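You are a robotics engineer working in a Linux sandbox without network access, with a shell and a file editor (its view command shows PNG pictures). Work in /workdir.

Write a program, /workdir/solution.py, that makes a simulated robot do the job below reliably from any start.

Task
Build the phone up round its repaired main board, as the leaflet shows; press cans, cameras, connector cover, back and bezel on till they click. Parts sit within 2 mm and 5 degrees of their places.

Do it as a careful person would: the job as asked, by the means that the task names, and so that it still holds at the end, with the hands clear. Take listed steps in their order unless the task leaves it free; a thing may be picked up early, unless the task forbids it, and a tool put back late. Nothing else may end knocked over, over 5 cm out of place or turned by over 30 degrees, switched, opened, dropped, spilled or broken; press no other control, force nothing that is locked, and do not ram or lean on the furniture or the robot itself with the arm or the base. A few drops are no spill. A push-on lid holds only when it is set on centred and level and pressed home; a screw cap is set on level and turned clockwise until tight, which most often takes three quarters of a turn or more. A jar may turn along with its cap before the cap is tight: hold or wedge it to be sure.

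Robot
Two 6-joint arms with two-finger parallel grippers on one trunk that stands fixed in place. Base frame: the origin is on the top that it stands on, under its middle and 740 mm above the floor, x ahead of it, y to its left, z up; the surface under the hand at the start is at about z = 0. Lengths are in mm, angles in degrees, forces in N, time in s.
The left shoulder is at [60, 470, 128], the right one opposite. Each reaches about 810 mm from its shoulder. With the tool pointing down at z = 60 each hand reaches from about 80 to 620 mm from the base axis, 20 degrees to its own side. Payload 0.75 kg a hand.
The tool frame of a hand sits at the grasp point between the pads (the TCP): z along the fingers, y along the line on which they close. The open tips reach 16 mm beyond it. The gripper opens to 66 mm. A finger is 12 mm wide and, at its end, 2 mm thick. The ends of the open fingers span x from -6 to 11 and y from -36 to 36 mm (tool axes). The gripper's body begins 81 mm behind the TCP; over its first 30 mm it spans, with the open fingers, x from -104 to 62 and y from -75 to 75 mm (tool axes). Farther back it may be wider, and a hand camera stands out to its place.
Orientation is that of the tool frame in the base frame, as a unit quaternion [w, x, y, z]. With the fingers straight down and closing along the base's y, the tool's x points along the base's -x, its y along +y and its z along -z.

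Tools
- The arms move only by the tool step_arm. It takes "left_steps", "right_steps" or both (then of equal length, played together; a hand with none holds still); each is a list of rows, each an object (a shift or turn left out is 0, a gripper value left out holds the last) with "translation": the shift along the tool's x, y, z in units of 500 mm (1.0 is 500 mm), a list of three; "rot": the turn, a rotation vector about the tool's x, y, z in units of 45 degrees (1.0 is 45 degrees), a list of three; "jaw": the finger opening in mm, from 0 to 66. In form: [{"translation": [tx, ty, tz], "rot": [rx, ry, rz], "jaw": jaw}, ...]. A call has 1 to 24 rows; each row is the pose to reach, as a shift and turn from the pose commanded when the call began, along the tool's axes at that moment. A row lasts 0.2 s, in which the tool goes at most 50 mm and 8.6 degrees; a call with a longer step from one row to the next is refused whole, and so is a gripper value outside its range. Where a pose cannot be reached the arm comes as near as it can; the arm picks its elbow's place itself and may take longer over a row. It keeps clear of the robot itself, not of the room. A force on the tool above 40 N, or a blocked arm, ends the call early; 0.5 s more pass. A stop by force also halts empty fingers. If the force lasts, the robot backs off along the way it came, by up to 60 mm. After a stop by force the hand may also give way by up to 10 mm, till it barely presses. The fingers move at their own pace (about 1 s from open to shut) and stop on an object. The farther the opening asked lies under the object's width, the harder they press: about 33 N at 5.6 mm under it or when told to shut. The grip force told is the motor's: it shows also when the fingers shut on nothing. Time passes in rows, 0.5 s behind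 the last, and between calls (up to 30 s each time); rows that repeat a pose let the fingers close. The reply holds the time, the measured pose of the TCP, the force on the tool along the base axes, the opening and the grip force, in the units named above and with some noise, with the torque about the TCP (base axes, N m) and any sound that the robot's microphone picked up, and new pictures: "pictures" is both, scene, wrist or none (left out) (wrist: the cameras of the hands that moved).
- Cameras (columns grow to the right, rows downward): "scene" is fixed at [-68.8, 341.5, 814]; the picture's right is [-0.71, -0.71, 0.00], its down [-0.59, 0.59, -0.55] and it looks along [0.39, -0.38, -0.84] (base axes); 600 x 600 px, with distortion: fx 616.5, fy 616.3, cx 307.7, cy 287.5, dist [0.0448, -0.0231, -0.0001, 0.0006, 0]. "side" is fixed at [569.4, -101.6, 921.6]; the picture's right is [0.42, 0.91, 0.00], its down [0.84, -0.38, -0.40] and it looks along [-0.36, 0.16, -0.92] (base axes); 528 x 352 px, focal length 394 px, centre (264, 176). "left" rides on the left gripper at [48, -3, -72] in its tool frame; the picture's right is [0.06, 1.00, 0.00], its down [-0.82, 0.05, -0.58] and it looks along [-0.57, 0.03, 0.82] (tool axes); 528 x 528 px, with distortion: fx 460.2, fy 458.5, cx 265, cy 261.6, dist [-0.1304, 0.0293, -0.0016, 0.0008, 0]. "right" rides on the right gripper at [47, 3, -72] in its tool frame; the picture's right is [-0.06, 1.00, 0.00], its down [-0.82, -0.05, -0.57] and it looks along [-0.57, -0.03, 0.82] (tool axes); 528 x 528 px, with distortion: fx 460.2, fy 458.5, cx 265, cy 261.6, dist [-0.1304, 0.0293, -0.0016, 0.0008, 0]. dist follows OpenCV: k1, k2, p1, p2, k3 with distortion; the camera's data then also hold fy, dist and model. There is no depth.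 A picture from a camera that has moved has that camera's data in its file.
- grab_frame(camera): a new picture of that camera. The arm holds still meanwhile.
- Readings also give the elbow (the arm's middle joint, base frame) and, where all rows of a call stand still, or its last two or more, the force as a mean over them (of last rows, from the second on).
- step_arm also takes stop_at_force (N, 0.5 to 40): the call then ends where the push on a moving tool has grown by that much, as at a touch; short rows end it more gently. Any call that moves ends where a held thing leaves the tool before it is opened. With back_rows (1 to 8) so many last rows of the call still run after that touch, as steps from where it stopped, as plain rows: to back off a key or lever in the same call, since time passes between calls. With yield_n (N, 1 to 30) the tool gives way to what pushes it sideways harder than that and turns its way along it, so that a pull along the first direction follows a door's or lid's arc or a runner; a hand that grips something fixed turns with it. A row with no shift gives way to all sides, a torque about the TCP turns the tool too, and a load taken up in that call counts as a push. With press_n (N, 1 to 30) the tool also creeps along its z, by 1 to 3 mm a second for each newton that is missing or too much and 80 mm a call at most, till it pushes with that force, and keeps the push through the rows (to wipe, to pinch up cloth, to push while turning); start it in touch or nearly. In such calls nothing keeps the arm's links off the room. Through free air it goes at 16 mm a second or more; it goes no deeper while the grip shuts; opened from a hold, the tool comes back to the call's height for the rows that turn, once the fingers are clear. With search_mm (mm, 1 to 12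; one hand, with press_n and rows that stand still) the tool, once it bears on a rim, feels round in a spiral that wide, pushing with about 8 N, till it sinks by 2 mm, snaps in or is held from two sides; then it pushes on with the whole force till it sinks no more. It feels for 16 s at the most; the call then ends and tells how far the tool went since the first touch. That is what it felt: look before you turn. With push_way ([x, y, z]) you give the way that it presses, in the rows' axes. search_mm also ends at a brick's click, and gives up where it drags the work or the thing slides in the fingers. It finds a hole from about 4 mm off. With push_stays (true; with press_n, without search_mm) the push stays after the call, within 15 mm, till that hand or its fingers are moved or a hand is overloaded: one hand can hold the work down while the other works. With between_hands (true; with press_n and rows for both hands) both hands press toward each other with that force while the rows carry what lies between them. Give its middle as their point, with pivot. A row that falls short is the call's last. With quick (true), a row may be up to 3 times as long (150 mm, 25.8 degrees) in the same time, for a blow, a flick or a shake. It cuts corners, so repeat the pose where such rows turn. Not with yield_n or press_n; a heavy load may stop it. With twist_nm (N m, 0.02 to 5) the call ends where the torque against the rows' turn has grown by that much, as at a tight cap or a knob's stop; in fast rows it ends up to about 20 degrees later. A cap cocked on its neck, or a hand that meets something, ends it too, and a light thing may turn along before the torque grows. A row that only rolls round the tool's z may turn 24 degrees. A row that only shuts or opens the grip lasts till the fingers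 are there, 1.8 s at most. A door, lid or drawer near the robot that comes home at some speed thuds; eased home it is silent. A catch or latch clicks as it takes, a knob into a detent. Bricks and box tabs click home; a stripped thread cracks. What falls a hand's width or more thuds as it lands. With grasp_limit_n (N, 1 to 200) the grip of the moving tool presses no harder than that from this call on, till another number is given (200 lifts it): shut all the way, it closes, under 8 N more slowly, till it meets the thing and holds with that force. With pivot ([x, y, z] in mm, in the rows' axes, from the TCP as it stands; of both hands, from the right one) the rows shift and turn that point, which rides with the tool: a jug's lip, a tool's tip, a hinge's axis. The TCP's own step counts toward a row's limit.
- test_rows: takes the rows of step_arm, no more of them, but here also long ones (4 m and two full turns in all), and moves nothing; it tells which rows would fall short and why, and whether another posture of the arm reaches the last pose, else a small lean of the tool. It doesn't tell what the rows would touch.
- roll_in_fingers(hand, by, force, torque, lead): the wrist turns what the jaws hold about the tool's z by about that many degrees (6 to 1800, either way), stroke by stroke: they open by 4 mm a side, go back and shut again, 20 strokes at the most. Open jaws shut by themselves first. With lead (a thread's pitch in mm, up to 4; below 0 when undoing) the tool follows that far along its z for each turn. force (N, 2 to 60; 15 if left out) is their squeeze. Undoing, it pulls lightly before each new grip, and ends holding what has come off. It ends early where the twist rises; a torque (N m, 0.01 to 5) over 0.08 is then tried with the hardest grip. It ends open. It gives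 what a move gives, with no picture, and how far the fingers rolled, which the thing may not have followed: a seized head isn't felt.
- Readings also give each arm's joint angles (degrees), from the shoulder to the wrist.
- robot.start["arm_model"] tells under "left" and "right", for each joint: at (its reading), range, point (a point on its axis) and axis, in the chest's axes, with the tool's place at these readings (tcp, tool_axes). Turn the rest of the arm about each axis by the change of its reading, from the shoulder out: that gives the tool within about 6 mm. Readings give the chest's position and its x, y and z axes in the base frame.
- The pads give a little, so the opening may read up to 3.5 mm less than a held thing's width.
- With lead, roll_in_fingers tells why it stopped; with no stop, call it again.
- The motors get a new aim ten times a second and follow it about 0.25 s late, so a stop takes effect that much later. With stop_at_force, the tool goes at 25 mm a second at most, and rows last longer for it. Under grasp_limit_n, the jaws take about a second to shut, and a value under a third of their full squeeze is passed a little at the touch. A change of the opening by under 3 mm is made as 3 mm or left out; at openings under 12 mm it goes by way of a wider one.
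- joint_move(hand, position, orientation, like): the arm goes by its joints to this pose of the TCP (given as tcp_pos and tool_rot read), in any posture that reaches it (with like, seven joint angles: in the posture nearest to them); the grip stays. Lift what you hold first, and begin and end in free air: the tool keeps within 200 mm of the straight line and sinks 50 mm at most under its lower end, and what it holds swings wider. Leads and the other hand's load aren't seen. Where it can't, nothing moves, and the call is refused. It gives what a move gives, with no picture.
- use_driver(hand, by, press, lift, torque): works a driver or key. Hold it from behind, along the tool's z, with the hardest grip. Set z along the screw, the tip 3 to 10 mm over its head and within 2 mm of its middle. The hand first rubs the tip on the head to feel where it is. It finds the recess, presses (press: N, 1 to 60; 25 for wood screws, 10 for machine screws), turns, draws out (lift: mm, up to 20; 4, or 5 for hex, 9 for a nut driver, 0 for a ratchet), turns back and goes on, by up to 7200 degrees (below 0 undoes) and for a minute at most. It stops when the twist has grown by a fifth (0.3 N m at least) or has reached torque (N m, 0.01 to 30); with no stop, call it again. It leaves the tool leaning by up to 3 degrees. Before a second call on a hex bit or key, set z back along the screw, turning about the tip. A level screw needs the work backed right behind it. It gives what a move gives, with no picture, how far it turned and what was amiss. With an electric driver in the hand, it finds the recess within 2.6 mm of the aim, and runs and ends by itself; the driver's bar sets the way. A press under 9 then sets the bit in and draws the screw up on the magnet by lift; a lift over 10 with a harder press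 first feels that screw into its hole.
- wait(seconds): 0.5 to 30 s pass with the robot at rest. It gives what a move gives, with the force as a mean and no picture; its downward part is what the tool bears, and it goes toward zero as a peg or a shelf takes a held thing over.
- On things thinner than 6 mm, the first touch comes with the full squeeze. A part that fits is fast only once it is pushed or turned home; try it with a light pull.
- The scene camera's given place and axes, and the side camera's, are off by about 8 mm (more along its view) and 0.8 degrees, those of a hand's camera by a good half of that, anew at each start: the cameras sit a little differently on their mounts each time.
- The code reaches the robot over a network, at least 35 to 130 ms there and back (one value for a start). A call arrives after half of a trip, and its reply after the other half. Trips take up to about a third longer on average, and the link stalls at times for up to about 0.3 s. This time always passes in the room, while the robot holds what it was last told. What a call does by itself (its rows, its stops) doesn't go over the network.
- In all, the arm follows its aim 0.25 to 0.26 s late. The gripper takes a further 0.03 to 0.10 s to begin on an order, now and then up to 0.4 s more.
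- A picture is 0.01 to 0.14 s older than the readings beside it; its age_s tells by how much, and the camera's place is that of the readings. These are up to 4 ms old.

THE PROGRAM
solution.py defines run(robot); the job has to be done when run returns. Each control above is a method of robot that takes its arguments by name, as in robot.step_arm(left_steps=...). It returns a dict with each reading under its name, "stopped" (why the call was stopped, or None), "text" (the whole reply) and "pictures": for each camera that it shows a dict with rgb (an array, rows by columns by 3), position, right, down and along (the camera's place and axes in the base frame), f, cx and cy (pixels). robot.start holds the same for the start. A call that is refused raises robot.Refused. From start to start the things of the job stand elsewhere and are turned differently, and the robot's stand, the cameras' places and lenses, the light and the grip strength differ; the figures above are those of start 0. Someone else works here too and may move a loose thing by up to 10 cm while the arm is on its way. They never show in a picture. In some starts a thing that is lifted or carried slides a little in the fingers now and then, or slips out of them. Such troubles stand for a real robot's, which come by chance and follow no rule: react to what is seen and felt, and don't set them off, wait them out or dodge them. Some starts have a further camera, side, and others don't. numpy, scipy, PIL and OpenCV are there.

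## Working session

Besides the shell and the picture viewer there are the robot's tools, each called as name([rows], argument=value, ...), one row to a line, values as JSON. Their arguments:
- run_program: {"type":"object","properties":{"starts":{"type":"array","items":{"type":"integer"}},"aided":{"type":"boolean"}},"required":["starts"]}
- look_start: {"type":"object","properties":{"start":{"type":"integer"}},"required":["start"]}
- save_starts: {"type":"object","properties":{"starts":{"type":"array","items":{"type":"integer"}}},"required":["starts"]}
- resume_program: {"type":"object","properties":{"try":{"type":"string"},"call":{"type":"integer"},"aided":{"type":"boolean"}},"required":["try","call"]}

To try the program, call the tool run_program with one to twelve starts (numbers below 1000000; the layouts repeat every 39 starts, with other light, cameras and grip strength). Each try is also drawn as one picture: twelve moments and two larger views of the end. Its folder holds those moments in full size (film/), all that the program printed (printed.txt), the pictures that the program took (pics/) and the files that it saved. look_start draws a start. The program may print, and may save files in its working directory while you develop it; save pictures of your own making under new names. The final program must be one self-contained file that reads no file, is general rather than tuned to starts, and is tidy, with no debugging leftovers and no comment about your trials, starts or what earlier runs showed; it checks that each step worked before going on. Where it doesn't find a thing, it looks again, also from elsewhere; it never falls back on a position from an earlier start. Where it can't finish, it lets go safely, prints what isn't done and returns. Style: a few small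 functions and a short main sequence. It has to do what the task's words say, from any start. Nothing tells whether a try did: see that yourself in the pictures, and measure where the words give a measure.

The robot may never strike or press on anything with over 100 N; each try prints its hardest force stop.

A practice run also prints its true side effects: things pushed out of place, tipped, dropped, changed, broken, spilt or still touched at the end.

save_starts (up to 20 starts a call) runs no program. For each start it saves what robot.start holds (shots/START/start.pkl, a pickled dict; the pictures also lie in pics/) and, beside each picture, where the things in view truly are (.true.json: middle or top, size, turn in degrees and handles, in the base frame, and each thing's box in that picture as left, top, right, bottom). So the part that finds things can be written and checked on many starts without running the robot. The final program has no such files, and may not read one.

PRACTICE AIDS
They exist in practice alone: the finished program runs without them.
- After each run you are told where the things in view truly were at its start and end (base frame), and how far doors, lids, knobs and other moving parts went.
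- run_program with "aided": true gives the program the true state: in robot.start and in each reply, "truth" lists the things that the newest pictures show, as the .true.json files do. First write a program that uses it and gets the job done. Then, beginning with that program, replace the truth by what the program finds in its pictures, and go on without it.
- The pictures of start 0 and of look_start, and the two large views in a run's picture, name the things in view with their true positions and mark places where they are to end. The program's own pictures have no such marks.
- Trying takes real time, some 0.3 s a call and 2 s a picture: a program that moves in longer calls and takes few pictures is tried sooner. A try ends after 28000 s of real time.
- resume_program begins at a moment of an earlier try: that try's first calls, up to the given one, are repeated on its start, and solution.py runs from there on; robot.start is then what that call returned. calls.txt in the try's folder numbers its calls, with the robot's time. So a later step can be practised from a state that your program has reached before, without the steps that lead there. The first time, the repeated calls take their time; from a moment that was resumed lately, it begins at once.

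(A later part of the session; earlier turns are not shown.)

```bash
cd /workdir; for s in 25 23 27 33 7 26; do echo "### $s"; grep -E "^(drag|rub|SET back|confirm)|  v[0-9]+ back  |ok placed back" runs/045_start$s/full.txt | awk '/^SET back/{f=1} f' | cut -c1-130 | head -22; done; grep -h "placed back" runs/045_*/full.txt | cut -c1-90
```

```text
### 25
SET back [0.19 1.52 0.   0.   0.   2.25] [-0.06 -0.23  0.97  0.06 -0.23  1.84] [([357.0, 0.0, 33.0], -88.0, 0)]
  v048 back             n 210 share 0.89 [ 0.   -0.1  -0.01  0.02  0.02 -0.06] sd [0.26 0.36 0.25 0.28] 0.0s g0
  v049 back             n 151 share 0.90 [-0.07 -0.03  0.03 -0.02 -0.06  0.03] sd [0.09 0.16 0.16 0.11] 0.0s g0
rub [-31.76   0.07] [-30.52   3.6   -0.66]
  v050 back             n 197 share 0.51 [-0.06  0.98  0.46  0.5  -0.58 -1.06] sd [1.51 1.52 1.01 2.  ] 0.5s g2
drag [7] back left [-0.06 -0.23  0.97  0.06 -0.23  1.84] -> [ -0.08 -29.05   0.46   0.51  -0.57   0.72] t=348-412 [([357.0, 0.0, 3
  v051 back             n 322 share 0.39 [ 0.1  -0.49  0.62 -0.03  0.84 -0.14] sd [1.53 1.72 0.7  2.51] 0.4s g2
  v057 back             n 324 share 0.47 [-0.49 10.96  3.37 -0.19  2.19 -0.06] sd [4.53 4.17 3.77 6.13] 0.7s g1
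  v058 back             n 305 share 0.47 [ 0.66  1.67 -2.44 -0.04 -2.03 -0.05] sd [0.59 1.51 2.15 0.34] 0.2s g1
confirm back False [332.   2.  32.] -> [344.5   2.5  32.9] tilt 0 t=452
  v059 back             n 241 share 0.83 [ 0.88  1.82 -0.31  0.9  -1.35  0.64] sd [1.8 1.8 0.8 5. ] 0.5s g0
  v059 back             n 192 share 0.81 [ 0.04  0.02 -0.03  0.05 -0.02  0.05] sd [0.45 0.45 0.2  1.25] 0.1s g0
  v059 back             n 271 share 0.53 [-3.66 -0.71 -0.01  2.26 -2.79  0.75] sd [1.8 1.8 0.8 5. ] 0.5s g1
  v059 back             n 217 share 0.42 [-0.2  -0.12 -0.03  0.01  0.1  -0.38] sd [0.45 0.45 0.2  1.25] 0.1s g1
  v059 back             n 217 share 0.59 [-3.93 -0.28  0.14  2.   -3.45  0.68] sd [1.8 1.8 0.8 5. ] 0.5s g1
  v059 back             n 145 share 0.43 [-0.16 -0.01 -0.    0.1  -0.01 -0.41] sd [0.45 0.45 0.2  1.25] 0.1s g0
  v059 back             n 193 share 0.08 [ 0.79 -2.03 -0.24  1.08 -1.44 -0.55] sd [3.5 3.5 2.5 5. ] 0.6s g0
  v059 back             n 187 share 0.08 [-0.   -0.04 -0.02  0.08 -0.08 -0.02] sd [0.88 0.88 0.62 1.25] 0.2s g1
  v059 back             n 322 share 0.12 [ 3.   -0.52  1.23  0.29  4.59  0.38] sd [3.39 3.39 2.39 5.  ] 0.6s g0
  v059 back             n 267 share 0.14 [ 0.01 -0.01 -0.   -0.4   0.03  0.28] sd [0.85 0.85 0.6  1.25] 0.1s g2
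  v059 back             n 320 share 0.15 [-0.16  0.31  0.05  0.02 -1.6   0.59] sd [2.44 2.44 1.44 5.  ] 0.4s g2
  v059 back             n 320 share 0.16 [ 0.04 -0.    0.02 -0.02 -0.15  0.05] sd [0.61 0.61 0.36 1.25] 0.1s g1
### 23
SET back [-2.1  -1.69  0.    0.    0.   -1.9 ] [-2.41 -1.65  1.01  0.01 -0.18 -2.02] [([356.0, -48.0, 33.0], -92.0, 0)]
  v044 back             n 173 share 0.94 [ 0.02 -0.04  0.01  0.06  0.07  0.05] sd [0.23 0.37 0.23 0.27] 0.0s g0
  v045 back             n 165 share 0.93 [ 0.03 -0.01  0.01  0.01  0.04  0.03] sd [0.07 0.16 0.17 0.1 ] 0.0s g0
rub [-30.3   -2.33] [-32.15  -3.82  -0.6 ]
  v046 back             n 170 share 0.30 [-1.63 -1.37 -0.45 -2.77 -0.6   0.88] sd [1.5  1.52 1.01 2.  ] 0.5s g2
  v052 back             n 308 share 0.43 [-0.99  1.1   0.21  0.5   1.03  0.98] sd [1.72 1.81 1.07 5.01] 0.5s g0
  v053 back             n 278 share 0.46 [-1.02  0.48  0.25  0.73  0.46  1.03] sd [1.72 1.81 1.06 5.01] 0.5s g0
confirm back False [335. -51.  32.] -> [335.8 -49.5  32.5] tilt 1 t=356
  v054 back             n 287 share 0.91 [-0.35 -0.41 -0.02  0.35  0.46 -1.37] sd [1.71 1.71 0.71 5.  ] 0.5s g0
  v054 back             n 287 share 0.93 [-0.   -0.   -0.   -0.01  0.03 -0.01] sd [0.43 0.43 0.18 1.25] 0.2s g0
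  v054 back             n 291 share 0.54 [ 0.85  7.08  0.45  2.56  1.61 -1.59] sd [1.71 1.71 0.71 5.  ] 0.5s g2
  v054 back             n 293 share 0.63 [ 0.11  0.34  0.02  0.13  0.05 -0.35] sd [0.43 0.43 0.18 1.25] 0.2s g0
  v054 back             n 288 share 0.81 [ 0.89 -4.75  0.04  0.27  0.06 -1.36] sd [1.71 1.71 0.71 5.  ] 0.5s g0
  v054 back             n 287 share 0.93 [ 0.   -0.04  0.01  0.05  0.08 -0.01] sd [0.43 0.43 0.18 1.25] 0.2s g0
  v054 back             n 344 share 0.24 [-1.64  0.12  0.04  0.1   0.09 -0.09] sd [2.13 2.13 1.13 5.  ] 0.4s g2
  v054 back             n 344 share 0.24 [-0.02  0.    0.    0.02  0.   -0.01] sd [0.53 0.53 0.28 1.25] 0.1s g0
  v054 back             n 187 share 0.28 [ 3.95  2.06  0.37  1.86 -1.59 -0.99] sd [3.5 3.5 2.5 5. ] 0.6s g2
  v054 back             n 190 share 0.29 [-0.25 -0.04 -0.02  0.27  0.38  1.03] sd [0.88 0.88 0.62 1.25] 0.1s g1
  v054 back             n 344 share 0.00 [-0.   -0.   -0.   -0.   -0.    0.01] sd [1.5 1.5 0.5 5. ] 0.3s g0
  v054 back             n 344 share 0.00 [-0. -0. -0. -0. -0.  0.] sd [0.38 0.38 0.12 1.25] 0.1s g0
  v054 back             n 329 share 0.22 [-0.16 -0.02  0.   -0.17 -0.04  0.05] sd [2.19 2.19 1.19 5.  ] 0.4s g2
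  v054 back             n 329 share 0.22 [ 0.   -0.    0.   -0.01 -0.   -0.02] sd [0.55 0.55 0.3  1.25] 0.2s g1
### 27
SET back [-4.09 -0.43  0.    0.    0.    3.73] [-3.93 -0.38  1.   -0.07 -0.13  3.79] [([307.0, -46.0, 33.0], -86.0, 0)]
  v044 back             n 177 share 0.94 [-0.02 -0.08  0.03  0.05  0.07  0.1 ] sd [0.23 0.38 0.24 0.26] 0.0s g0
  v045 back             n 168 share 0.93 [ 0.02 -0.03  0.03 -0.01 -0.01  0.02] sd [0.08 0.17 0.2  0.12] 0.0s g0
rub [-31.44  -4.32] [-33.43  -5.9   -0.29]
  v046 back             n 181 share 0.56 [ 0.52 -0.54  0.37 -0.38  1.01 -1.13] sd [1.52 1.52 1.01 2.01] 0.4s g0
drag [4] back right [-3.93 -0.38  1.   -0.07 -0.13  3.79] -> [  0.55 -30.49   0.36  -0.41   1.     2.79] t=260-305 [([293.0, -50.0
  v047 back             n 323 share 0.44 [ 0.1  -0.03  0.71  0.06 -1.11 -0.04] sd [1.52 1.55 0.71 2.51] 0.4s g0
  v053 back             n 310 share 0.44 [ 0.01  0.02  0.14  0.17  0.55 -0.05] sd [1.73 1.74 0.77 5.  ] 0.5s g0
  v054 back             n 280 share 0.47 [ 0.1  -0.13  0.4   0.73 -0.04 -0.08] sd [1.73 1.74 0.76 5.  ] 0.5s g0
confirm back False [285. -49.  32.] -> [285.2 -49.1  31.4] tilt 0 t=334
  v055 back             n 298 share 0.84 [ 0.13 -0.43  0.2   0.1   0.92  3.5 ] sd [1.51 1.51 0.51 5.  ] 0.5s g0
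  v055 back             n 292 share 0.84 [-0.02 -0.01  0.01 -0.    0.06 -0.04] sd [0.38 0.38 0.13 1.25] 0.2s g0
  v055 back             n 296 share 0.85 [-0.77  5.93  0.28  0.88  1.73  3.38] sd [1.51 1.51 0.51 5.  ] 0.5s g0
  v055 back             n 288 share 0.83 [-0.04  0.3  -0.02 -0.05 -0.05 -0.05] sd [0.38 0.38 0.13 1.25] 0.1s g0
  v055 back             n 232 share 0.24 [ 0.26  0.02 -0.06  0.54  0.59  1.14] sd [2.49 2.49 1.49 5.  ] 0.4s g0
  v055 back             n 232 share 0.24 [ 0.01  0.   -0.    0.01  0.04  0.03] sd [0.62 0.62 0.37 1.25] 0.1s g0
  v055 back             n 207 share 0.27 [ 0.82  0.18 -0.16  0.38  0.11  0.62] sd [2.49 2.49 1.49 5.  ] 0.4s g0
  v055 back             n 194 share 0.29 [-0.02  0.01  0.    0.02  0.07  0.04] sd [0.62 0.62 0.37 1.25] 0.1s g0
  v055 back             n 200 share 0.28 [ 0.68 -0.02 -0.15  0.45  0.3   1.2 ] sd [2.49 2.49 1.49 5.  ] 0.3s g0
  v055 back             n 194 share 0.29 [ 0.02 -0.   -0.01  0.    0.03  0.02] sd [0.62 0.62 0.37 1.25] 0.1s g0
  v055 back             n 327 share 0.21 [-4.96 -0.36  1.73  0.68 -7.16  0.14] sd [3.25 3.25 2.25 5.  ] 0.5s g2
  v055 back             n 322 share 0.22 [-0.2  -0.01  0.07 -0.23 -0.25 -0.21] sd [0.81 0.81 0.56 1.25] 0.1s g0
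### 33
SET back [ 1.09 -0.52  0.    0.    0.    4.  ] [-0.35 -0.01  1.14  0.23  0.34  3.89] [([358.0, 0.0, 33.0], -86.0, 0)]
  v045 back             n 184 share 0.95 [ 0.1   0.18 -0.03 -0.1  -0.18 -0.08] sd [0.27 0.42 0.23 0.28] 0.0s g0
  v046 back             n 174 share 0.94 [ 0.02  0.03  0.02 -0.01 -0.03  0.03] sd [0.09 0.16 0.18 0.1 ] 0.0s g0
rub [-32.22  -0.35] [-34.47  -0.69   0.22]
  v047 back             n 183 share 0.49 [5.02 0.19 0.59 0.16 0.79 5.44] sd [1.52 1.53 1.01 2.01] 0.4s g0
drag [4] back right [-0.35 -0.01  1.14  0.23  0.34  3.89] -> [  4.82 -29.51   0.56   0.14   0.79   9.16] t=270-317 [([357.0, 0.0, 
  v048 back             n 271 share 0.48 [ 0.02  0.02  0.54 -0.   -1.07  0.03] sd [1.53 1.57 0.69 2.51] 0.5s g0
  v049 back             n 252 share 0.46 [ 0.05 -0.04  0.02  0.02 -0.06  0.06] sd [0.48 0.69 0.29 1.03] 0.2s g2
  v050 back             n 213 share 0.42 [ 0.01  0.04 -0.01 -0.01  0.03 -0.02] sd [0.4  0.59 0.19 0.74] 0.2s g0
  v056 back             n 308 share 0.38 [-0.37  0.11  0.31 -0.54  0.14 -0.46] sd [4.55 4.17 3.77 6.14] 0.7s g0
  v057 back             n 280 share 0.48 [-0.25  8.96  0.58  0.55  0.79 -0.52] sd [4.55 4.16 3.77 6.14] 0.7s g0
confirm back False [332.  -6.  33.] -> [340.9  -4.4  32.2] tilt 1 t=382
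  v058 back             n 294 share 0.75 [ 0.15 -0.28 -0.03  0.17  0.07 -2.83] sd [1.66 1.66 0.66 5.  ] 0.5s g0
  v058 back             n 293 share 0.76 [-0.01 -0.01 -0.    0.01 -0.03 -0.02] sd [0.41 0.41 0.16 1.25] 0.2s g0
  v058 back             n 305 share 0.42 [ 4.33 -0.47 -0.12 -0.54  0.14  2.96] sd [1.66 1.66 0.66 5.  ] 0.6s g0
  v058 back             n 302 share 0.38 [-0.04  0.04  0.01  0.07  0.03 -0.03] sd [0.41 0.41 0.16 1.25] 0.2s g0
  v058 back             n 293 share 0.80 [ 3.78 -4.99 -0.24  0.24  0.14  3.12] sd [1.66 1.66 0.66 5.  ] 0.5s g0
  v058 back             n 293 share 0.75 [ 0.01 -0.07  0.    0.05 -0.02 -0.02] sd [0.41 0.41 0.16 1.25] 0.2s g0
  v058 back             n 274 share 0.41 [ 4.65  0.51  0.02  0.83  1.21 -2.88] sd [1.66 1.66 0.66 5.  ] 0.5s g0
  v058 back             n 257 share 0.37 [ 0.09  0.02 -0.    0.02  0.02 -0.14] sd [0.41 0.41 0.16 1.25] 0.1s g0
  v058 back             n 291 share 0.35 [-0.66 -1.23  0.03  0.32 -0.09  0.08] sd [1.66 1.66 0.66 5.  ] 0.6s g1
  v058 back             n 292 share 0.35 [-0.   -0.01  0.    0.02 -0.   -0.  ] sd [0.41 0.41 0.16 1.25] 0.1s g2
### 7
SET back [ 4.78 -0.95  0.    0.    0.    0.8 ] [ 4.81 -1.17  0.93 -0.42 -1.23  0.67] [([357.0, -54.0, 33.0], -89.0, 2)]
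  v046 back             n 172 share 0.92 [ 0.07  0.14 -0.04 -0.07 -0.2   0.06] sd [0.24 0.36 0.22 0.27] 0.0s g0
  v047 back             n 165 share 0.90 [-0.05 -0.02 -0.03 -0.01 -0.1   0.  ] sd [0.1  0.16 0.19 0.12] 0.0s g0
rub [-30.5    6.43] [-32.49   5.23  -0.75]
  v048 back             n 175 share 0.87 [ 2.23  5.74  0.64  0.34  0.35 -0.08] sd [1.5  1.52 1.01 2.  ] 0.5s g0
drag [4] back right [ 4.81 -1.17  0.93 -0.42 -1.23  0.67] -> [  2.15 -24.38   0.63   0.35   0.35   0.66] t=258-311 [([334.0, -52.0
  v049 back             n 231 share 0.85 [ 0.09  0.34  0.15 -0.1  -0.18  0.06] sd [1.51 1.52 0.52 2.51] 0.4s g0
  v050 back             n 213 share 0.86 [-0.03  0.2   0.   -0.02  0.   -0.05] sd [0.42 0.46 0.2  1.01] 0.1s g2
  v051 back             n 184 share 0.89 [-0.02 -0.    0.07 -0.05 -0.04  0.01] sd [0.38 0.4  0.15 0.73] 0.1s g2
  v052 back             n 174 share 0.90 [ 0.11  0.26  0.01 -0.    0.01 -0.18] sd [0.16 0.39 0.13 0.49] 0.1s g0
  v053 back             n 174 share 0.89 [-0.    0.01  0.04 -0.06  0.1  -0.04] sd [0.11 0.19 0.13 0.31] 0.1s g0
  v054 back             n 175 share 0.79 [ 0.   -0.01  0.01 -0.    0.02  0.01] sd [0.06 0.15 0.09 0.07] 0.0s g0
  v054 back             n 175 share 0.79 [ 0.01 -0.02  0.03 -0.02  0.05  0.01] sd [0.21 0.25 1.5  0.51] 0.3s g0
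  v055 back             n 175 share 0.85 [ 0.   -0.01  0.01 -0.01 -0.01 -0.  ] sd [0.05 0.13 0.08 0.05] 0.0s g0
  v056 back             n 175 share 0.80 [ 0.   -0.01  0.01  0.01 -0.01  0.01] sd [0.04 0.11 0.07 0.05] 0.0s g0
  v056 back             n 175 share 0.83 [-0.05 -0.1   0.29 -0.17 -0.15 -0.03] sd [0.2  0.23 1.5  0.5 ] 0.3s g0
  v057 back             n 175 share 0.89 [ 0.    0.01 -0.01  0.   -0.    0.01] sd [0.04 0.1  0.06 0.04] 0.0s g0
  v058 back             n 232 share 0.84 [-0.04  0.1   0.88  0.18  0.01  0.02] sd [1.   1.05 0.71 2.5 ] 0.4s g0
  ok placed back on frame [-0.04  0.09  0.86  0.19  0.01  0.02]
  v059 back             n 172 share 0.93 [ 0.21 -0.12  0.02  0.06  0.21 -0.05] sd [0.24 0.39 0.22 0.26] 0.0s g0
  v060 back             n 164 share 0.94 [ 0.07 -0.03  0.03  0.02  0.05 -0.02] sd [0.09 0.16 0.18 0.11] 0.1s g0
### 26
SET back [ 4.65 -5.22  0.    0.    0.   -4.48] [ 4.45 -5.22  0.96  0.2   0.25 -4.81] [([302.0, -55.0, 33.0], -95.0, 0)]
  v044 back             n 178 share 0.89 [ 0.04 -0.02  0.01 -0.03  0.09  0.04] sd [0.26 0.39 0.33 0.27] 0.0s g0
  v045 back             n 165 share 0.88 [-0.05  0.01  0.01 -0.01 -0.03  0.03] sd [0.12 0.16 0.25 0.14] 0.0s g0
rub [-26.83   4.5 ] [-22.17   2.07  -0.91]
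  v046 back             n 178 share 0.88 [1.7  6.55 0.73 0.53 0.44 0.73] sd [1.51 1.53 1.01 2.01] 0.4s g0
drag [7] back right [ 4.45 -5.22  0.96  0.2   0.25 -4.81] -> [  2.22 -23.83   0.72   0.56   0.42  -4.07] t=245-293 [([284.0, -52.0
  v047 back             n 199 share 0.82 [ 0.09  0.13  0.07 -0.07 -0.03  0.06] sd [1.51 1.53 0.38 2.51] 0.4s g0
  v048 back             n 192 share 0.81 [ 0.12  0.    0.09 -0.08 -0.02  0.06] sd [0.43 0.44 0.26 1.02] 0.1s g0
  v049 back             n 167 share 0.89 [ 0.1   0.04  0.01 -0.09 -0.    0.09] sd [0.34 0.35 0.21 0.72] 0.2s g0
  v050 back             n 154 share 0.89 [ 0.12 -0.08  0.03 -0.11 -0.15 -0.05] sd [0.18 0.23 0.17 0.49] 0.1s g0
  v051 back             n 154 share 0.87 [ 0.05  0.02  0.02 -0.07 -0.01  0.05] sd [0.13 0.15 0.17 0.32] 0.2s g0
  v052 back             n 154 share 0.88 [ 0.02  0.01 -0.01  0.01 -0.01  0.02] sd [0.08 0.11 0.13 0.1 ] 0.0s g0
  v053 back             n 154 share 0.87 [ 0.01 -0.    0.    0.    0.01  0.01] sd [0.06 0.09 0.1  0.07] 0.0s g0
  v054 back             n 154 share 0.77 [-0.   -0.01  0.01  0.01 -0.01 -0.  ] sd [0.05 0.07 0.09 0.06] 0.0s g0
  v054 back             n 154 share 0.81 [ 0.07 -0.07  0.37 -0.21 -0.1   0.05] sd [0.21 0.21 1.5  0.5 ] 0.3s g0
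  v055 back             n 154 share 0.89 [-0.01  0.01 -0.02  0.01 -0.01 -0.  ] sd [0.04 0.07 0.09 0.05] 0.0s g0
  v056 back             n 197 share 0.84 [ 0.13 -0.08  0.89  0.24  0.5   0.09] sd [1.   1.03 0.71 2.5 ] 0.4s g0
  ok placed back on frame [ 0.13 -0.07  0.87  0.24  0.5   0.09]
  v057 back             n 179 share 0.92 [ 0.14  0.07 -0.08  0.07  0.04 -0.04] sd [0.26 0.35 0.3  0.29] 0.0s g0
  v058 back             n 173 share 0.94 [ 0.02  0.04 -0.01  0.02  0.01 -0.01] sd [0.1  0.16 0.22 0.12] 0.0s g1
  ok placed back on frame [-0.13  0.24  0.84  0.05  0.08 -0.04]
  ok placed back on frame [ 0.62 -1.06  0.54  0.1  -0.2   0.12]
BAD placed back on frame [-0.31  0.03  0.81  0.01 -0.18 -0.12]
  ok placed back on frame [-0.13 -0.05  0.46  1.25  0.56 -0.35]
BAD placed back on frame [-0.96 -0.14  0.76  0.13  0.09 -0.07]
BAD placed back on frame [0.25 0.89 0.84 2.76 0.38 0.52]
BAD placed back on frame [ 0.55  1.71 -0.78 -0.19 -0.68 -0.38]
BAD placed back on frame [-0.31 -1.75  0.77  0.05 -0.23 -0.41]
BAD placed back on frame [-0.2  -0.01  0.76  0.19  0.26 -0.33]
  ok placed back on frame [ 0.13 -0.07  0.87  0.24  0.5   0.09]
BAD placed back on frame [ 0.17  0.04  0.8  -0.07 -0.13  0.06]
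  ok placed back on frame [-0.13 -0.19  0.77  0.09  0.12 -0.23]
  ok placed back on frame [ 0.8  -0.85  0.65  0.1  -0.17 -0.07]
  ok placed back on frame [ 0.53 -1.42  0.58  0.19 -0.07 -0.24]
BAD placed back on frame [-0.15 -0.28  0.76  0.09  0.08 -0.12]
  ok placed back on frame [ 0.04  0.25  0.47  0.61  0.03 -0.07]
BAD placed back on frame [-1.4   0.61  0.94  0.24  0.33 -0.11]
  ok placed back on frame [ 0.15 -0.03 -0.03  0.22  0.18 -0.09]
BAD placed back on frame [ 0.02 -0.23  0.73 -0.43 -1.23 -0.13]
  ok placed back on frame [-0.04  0.09  0.86  0.19  0.01  0.02]
```

```bash
cd /workdir; sed -n 60,261p src/30_vision.py
```

```text
        """Depth and colour where the camera's rays meet this body, whose pose in the camera is T."""
        eye, rays = inv(T)[:3, 3], rays @ T[:3, :3]
        depth, colour = np.full(len(rays), np.inf), np.zeros((len(rays), 3))
        t = (self.levels - eye[2]) / np.minimum(rays[:, 2:], -1e-3)
        ends = eye[:2] + t[:, [0, -1], None] * rays[:, None, :2]
        near = np.flatnonzero(((ends.min(1) < self.half) & (ends.max(1) > -self.half)).all(1) & (t[:, 0] > 0))
        shape = self.at(eye[:2] + t[near, :, None] * rays[near, None, :2])
        inside = self.tops[shape] >= self.levels
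        hit = np.flatnonzero(inside.any(1))
        level = inside[hit].argmax(1)
        shape = shape[hit, level]
        shade = np.where(self.tops[shape] > self.levels[level], self.flank[shape], np.where(self.metal[shape], gleam, 1))
        depth[near[hit]], colour[near[hit]] = t[near[hit], level], self.colours[shape] * shade[:, None]
        return depth, colour.clip(0, 250)


class View:
    """One picture. A scene is a list of bodies, each with its pose in the camera."""

    def __init__(self, picture):
        self.rgb = cv2.GaussianBlur(picture["rgb"].astype(np.float32), (0, 0), .7)
        self.f = np.array([picture["f"], picture.get("fy", picture["f"])])
        self.centre = np.array([picture["cx"], picture["cy"]])
        self.dist = picture.get("dist", np.zeros(5))
        axes = np.array([picture["right"], picture["down"], picture["along"]]).T
        self.given = pose(picture["position"], Rotation.from_matrix(axes).as_matrix())
        self.clear = np.zeros(self.rgb.shape[:2], np.uint8)
        self.clear[4:-4, 4:-4] = 1

    def pixels(self, points):
        k1, k2, p1, p2, k3 = self.dist
        x, y = np.moveaxis(points[..., :2] / np.maximum(points[..., 2:], 1e-3), -1, 0).clip(-1.2, 1.2)
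        r = x * x + y * y
        radial = 1 + r * (k1 + r * (k2 + r * k3))
        return np.stack([x * radial + 2 * p1 * x * y + p2 * (r + 2 * x * x),
                         y * radial + 2 * p2 * x * y + p1 * (r + 2 * y * y)], -1) * self.f + self.centre

    def sample(self, uv, blur=0):
        image = cv2.GaussianBlur(self.rgb, (0, 0), blur) if blur else self.rgb
        return cv2.remap(image, uv.astype(np.float32), None, cv2.INTER_LINEAR)

    def shows(self, uv):
        return self.clear[uv[..., 1].clip(0, len(self.clear) - 1).astype(int),
                          uv[..., 0].clip(0, self.clear.shape[1] - 1).astype(int)] > 0

    def edges(self, body, T, scene, gleam):
        """The edge points of a body that should show in a scene, with the change of colour at each."""
        points, tangents = carry(T, body.points), body.tangents @ T[:3, :3].T
        shown = self.shows(self.pixels(points))
        points, aside = points[shown], self.aside(points[shown], tangents[shown])
        rays = np.r_[points + 1.3 * aside, points - 1.3 * aside] / np.tile(points[:, 2:], (2, 1))
        depth, colour = np.full(len(rays), np.inf), np.tile(np.array(TABLE, float), (len(rays), 1))
        for other, P in scene:
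            d, c = other.cast(P, rays, gleam)
            colour[d < depth], depth = c[d < depth], np.minimum(d, depth)
        ahead, behind = colour.reshape(2, -1, 3)
        contrast = norm(unit(ahead) - unit(behind), axis=1) + np.abs(np.log(ahead.sum(1) / behind.sum(1)))
        good = (norm(ahead - behind, axis=1) > 22) & (contrast > .25)
        good &= np.abs(depth.reshape(2, -1).min(0) - points[:, 2]) < 1 + points[:, 2] / 150
        return Edges(self, T, points[good], aside[good], (ahead - behind)[good])

    def aside(self, points, tangents):
        """A step of one pixel across each edge."""
        return unit(np.cross(points, tangents)) * points[:, 2:] / self.f[0]

    def spot(self, camera, pattern, middle, reach):
        """Poses at which a pattern may lie flat within reach of a point, each with its score."""
        filled = np.where(self.clear[..., None], self.rgb, np.median(self.rgb[::4, ::4], (0, 1))).astype(np.float32)
        filled = tints(cv2.GaussianBlur(filled, (0, 0), .4 * PLAN_CELL * self.f[0] / norm(camera[:3, 3] - middle)))
        spread, finds = int(reach / PLAN_CELL), []
        grid = lattice(np.array(pattern.shape[1::-1]) + 2 * spread, PLAN_CELL)
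        for yaw in np.arange(-180, 180, 5):
            uv = self.pixels(carry(np.float32(inv(camera) @ flat(*middle, yaw)), grid))
            plan = cv2.remap(filled, np.float32(uv), None, cv2.INTER_LINEAR, borderMode=cv2.BORDER_REPLICATE)
            _, best, _, cell = cv2.minMaxLoc(cv2.matchTemplate(plan, pattern, cv2.TM_CCOEFF_NORMED))
            finds.append((best, flat(*middle, yaw) @ flat(*(np.array(cell) - spread) * PLAN_CELL)))
        return [b for a, b, c in zip(finds[-1:] + finds, finds, finds[1:] + finds) if b[0] >= max(a[0], c[0])]


def ranked(scored):
    return sorted(scored, key=lambda pair: -pair[0])


def best_of(scored):
    return ranked(scored)[0][1]


def tints(rgb):
    """Brightness and two colour differences, which a change of light shifts but hardly stretches."""
    return np.log(rgb + 15) @ np.float32([[.1, .1, .1], [-1, 1, 0], [-.5, -.5, 1]]).T


def lattice(size, scale):
    x, y = ((np.arange(n) - (n - 1) / 2) * scale for n in size)
    return np.float32(np.dstack([*np.meshgrid(x, y), np.zeros(size[::-1])]))


def plan_of(things):
    """Bodies at their poses on the table, seen from straight above; the first is the largest."""
    size = (2 * (things[0][0].half + 5) / PLAN_CELL).astype(int)
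    grid = lattice(3 * size, PLAN_CELL / 3)
    image = np.tile(np.float32(TABLE), (*grid.shape[:2], 1))
    for body, T in things:
        shape = body.at(carry(inv(T), grid)[..., :2])
        image[shape > 0] = body.colours[shape[shape > 0]]
    return tints(cv2.resize(cv2.GaussianBlur(image, (0, 0), 1.5), size, interpolation=cv2.INTER_AREA))


class Edges:
    """Edge points of one thing, in its own frame, to be matched to a picture."""

    def __init__(self, view, T, points, aside, change):
        self.view, self.change = view, change
        self.points, self.aside = carry(inv(T), points), aside @ T[:3, :3]

    def project(self, T):
        """Places and normals in the picture, and how a twist of pose T shifts each edge along its normal."""
        def pixels(P):
            return self.view.pixels(carry(P, self.points))
        uv = pixels(T)
        normals = unit(self.view.pixels(carry(T, self.points + self.aside)) - uv)
        return uv, normals, np.stack([((pixels(T @ twist(e / 100)) - uv) * normals).sum(1) * 100
                                      for e in np.eye(6)], 1)

    def offsets(self, uv, normals, reach):
        """How far along its normal each edge truly lies, and a weight for that."""
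        line = uv[:, None] + np.arange(-reach - 1, reach + 1.1, .5)[:, None] * normals[:, None]
        value = (self.view.sample(line) * unit(self.change)[:, None]).sum(2)
        slope = (value[:, 2:] - value[:, :-2]) * self.view.shows(line[:, 1:-1])
        steps = np.arange(-reach, reach + .1, .5)
        before, middle, after = slope[:, :-2], slope[:, 1:-1], slope[:, 2:]
        peaks = np.where((middle > before) & (middle >= after) & (before * after != 0), middle, 0)
        best = (np.sqrt(peaks.clip(0)) * np.exp(-(steps / reach) ** 2 / 2)).argmax(1)
        a, b, c, peak = (x[np.arange(len(uv)), best] for x in (before, middle, after, peaks))
        fine = .25 * (a - c) / np.minimum(a - 2 * b + c, -1e-6)
        return steps[best] + fine.clip(-.3, .3), ((peak - 2) / 6).clip(0, 1)

    def scores(self, T, moves, blur):
        """For each twist of pose T, how well the colours on both sides of the edges match."""
        some = np.linspace(0, len(self.points) - 1, min(len(self.points), 150)).astype(int)
        points, aside, change = self.points[some], self.aside[some] * blur, self.change[some]
        turned = T[:3, :3] @ Rotation.from_rotvec(moves[:, 3:], degrees=True).as_matrix()
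        uv = self.view.pixels(np.float32(np.r_[points + aside, points - aside]) @ np.float32(turned).mT
                              + np.float32(carry(T, moves[:, None, :3])))
        ahead, behind = np.split(self.view.sample(uv, blur / 2), 2, axis=1)
        along = ((ahead - behind) * unit(change)).sum(2)
        across = norm(ahead - behind - along[..., None] * unit(change), axis=2)
        seen = np.logical_and(*np.split(self.view.shows(uv), 2, axis=1))
        return (np.tanh(2 * (along - across * (along > 0)) / norm(change, axis=1).clip(40)) * seen).mean(1)

    def search(self, T, doubt):
        """Coarse to fine, the twists of pose T that are worth refining."""
        random, J = np.random.default_rng(0), self.project(T)[2]
        scatter = np.sqrt(((J @ doubt) * J).sum(1).mean())
        if scatter < 1.2:
            return []

        def draw(cov, count):
            return random.normal(size=(count, 6)) @ np.linalg.cholesky(cov).T
        blur = np.clip(scatter / 3, 1.5, 7)
        moves = 1.3 * draw(doubt, int(np.clip(30 * scatter ** 2, 200, 3000)))
        for _ in range(2 if scatter < 4 else 5):
            odds = self.scores(T, moves, blur) - .002 * ((moves @ inv(doubt)) * moves).sum(1)
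            best = moves[np.argsort(-odds)[:16]]
            near = inv(inv(doubt) + 6 * J.T @ J / len(J) / blur ** 2)
            moves, blur = np.r_[best, np.repeat(best, 20, 0) + draw(near, 320)], max(1.5, blur * .7)
        return best[[0, 3, 9]]

    def align(self, T, doubt, move, reaches):
        """Refine a twist of pose T by least squares."""
        prior = inv(doubt)
        for reach in reaches:
            uv, normals, J = self.project(T @ twist(move))
            (offset, weight), step = self.offsets(uv, normals, reach), np.zeros(6)
            noise = EDGE_NOISE ** 2 * max(1, len(uv) / 150)
            for _ in range(4):
                miss = offset - J @ step
                w = weight / (1 + (4 * miss / reach) ** 2) ** 2 / noise
                information = J.T @ (J * w[:, None])
                step = solve(information + prior, J.T @ (w * offset) - prior @ move)
            move = move + step
        met = (weight > .1) * np.exp(-(miss / 1.2) ** 2)
        share = met.sum() / max(self.view.shows(uv).sum(), .6 * len(uv))
        return Fit(T @ twist(move), share, move, information, prior @ move)

    def fit(self, T, doubt):
        if len(self.points) < 12:
            return Fit(T, np.nan)
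        fits = [self.align(T, doubt, move, (4, 3, 2)) for move in (np.zeros(6), *self.search(T, doubt))]
        best = max(fits, key=lambda fit: fit.share - .002 * fit.move @ fit.pull)
        return self.align(T, doubt, best.move, (2, 2))


@dataclass
class Fit:
    """A pose in a picture, the share of edges that met there, and how firmly and which way they pull on it."""
    pose: np.ndarray
    share: float
    move: np.ndarray = None
    information: np.ndarray = None
    pull: np.ndarray = None
```

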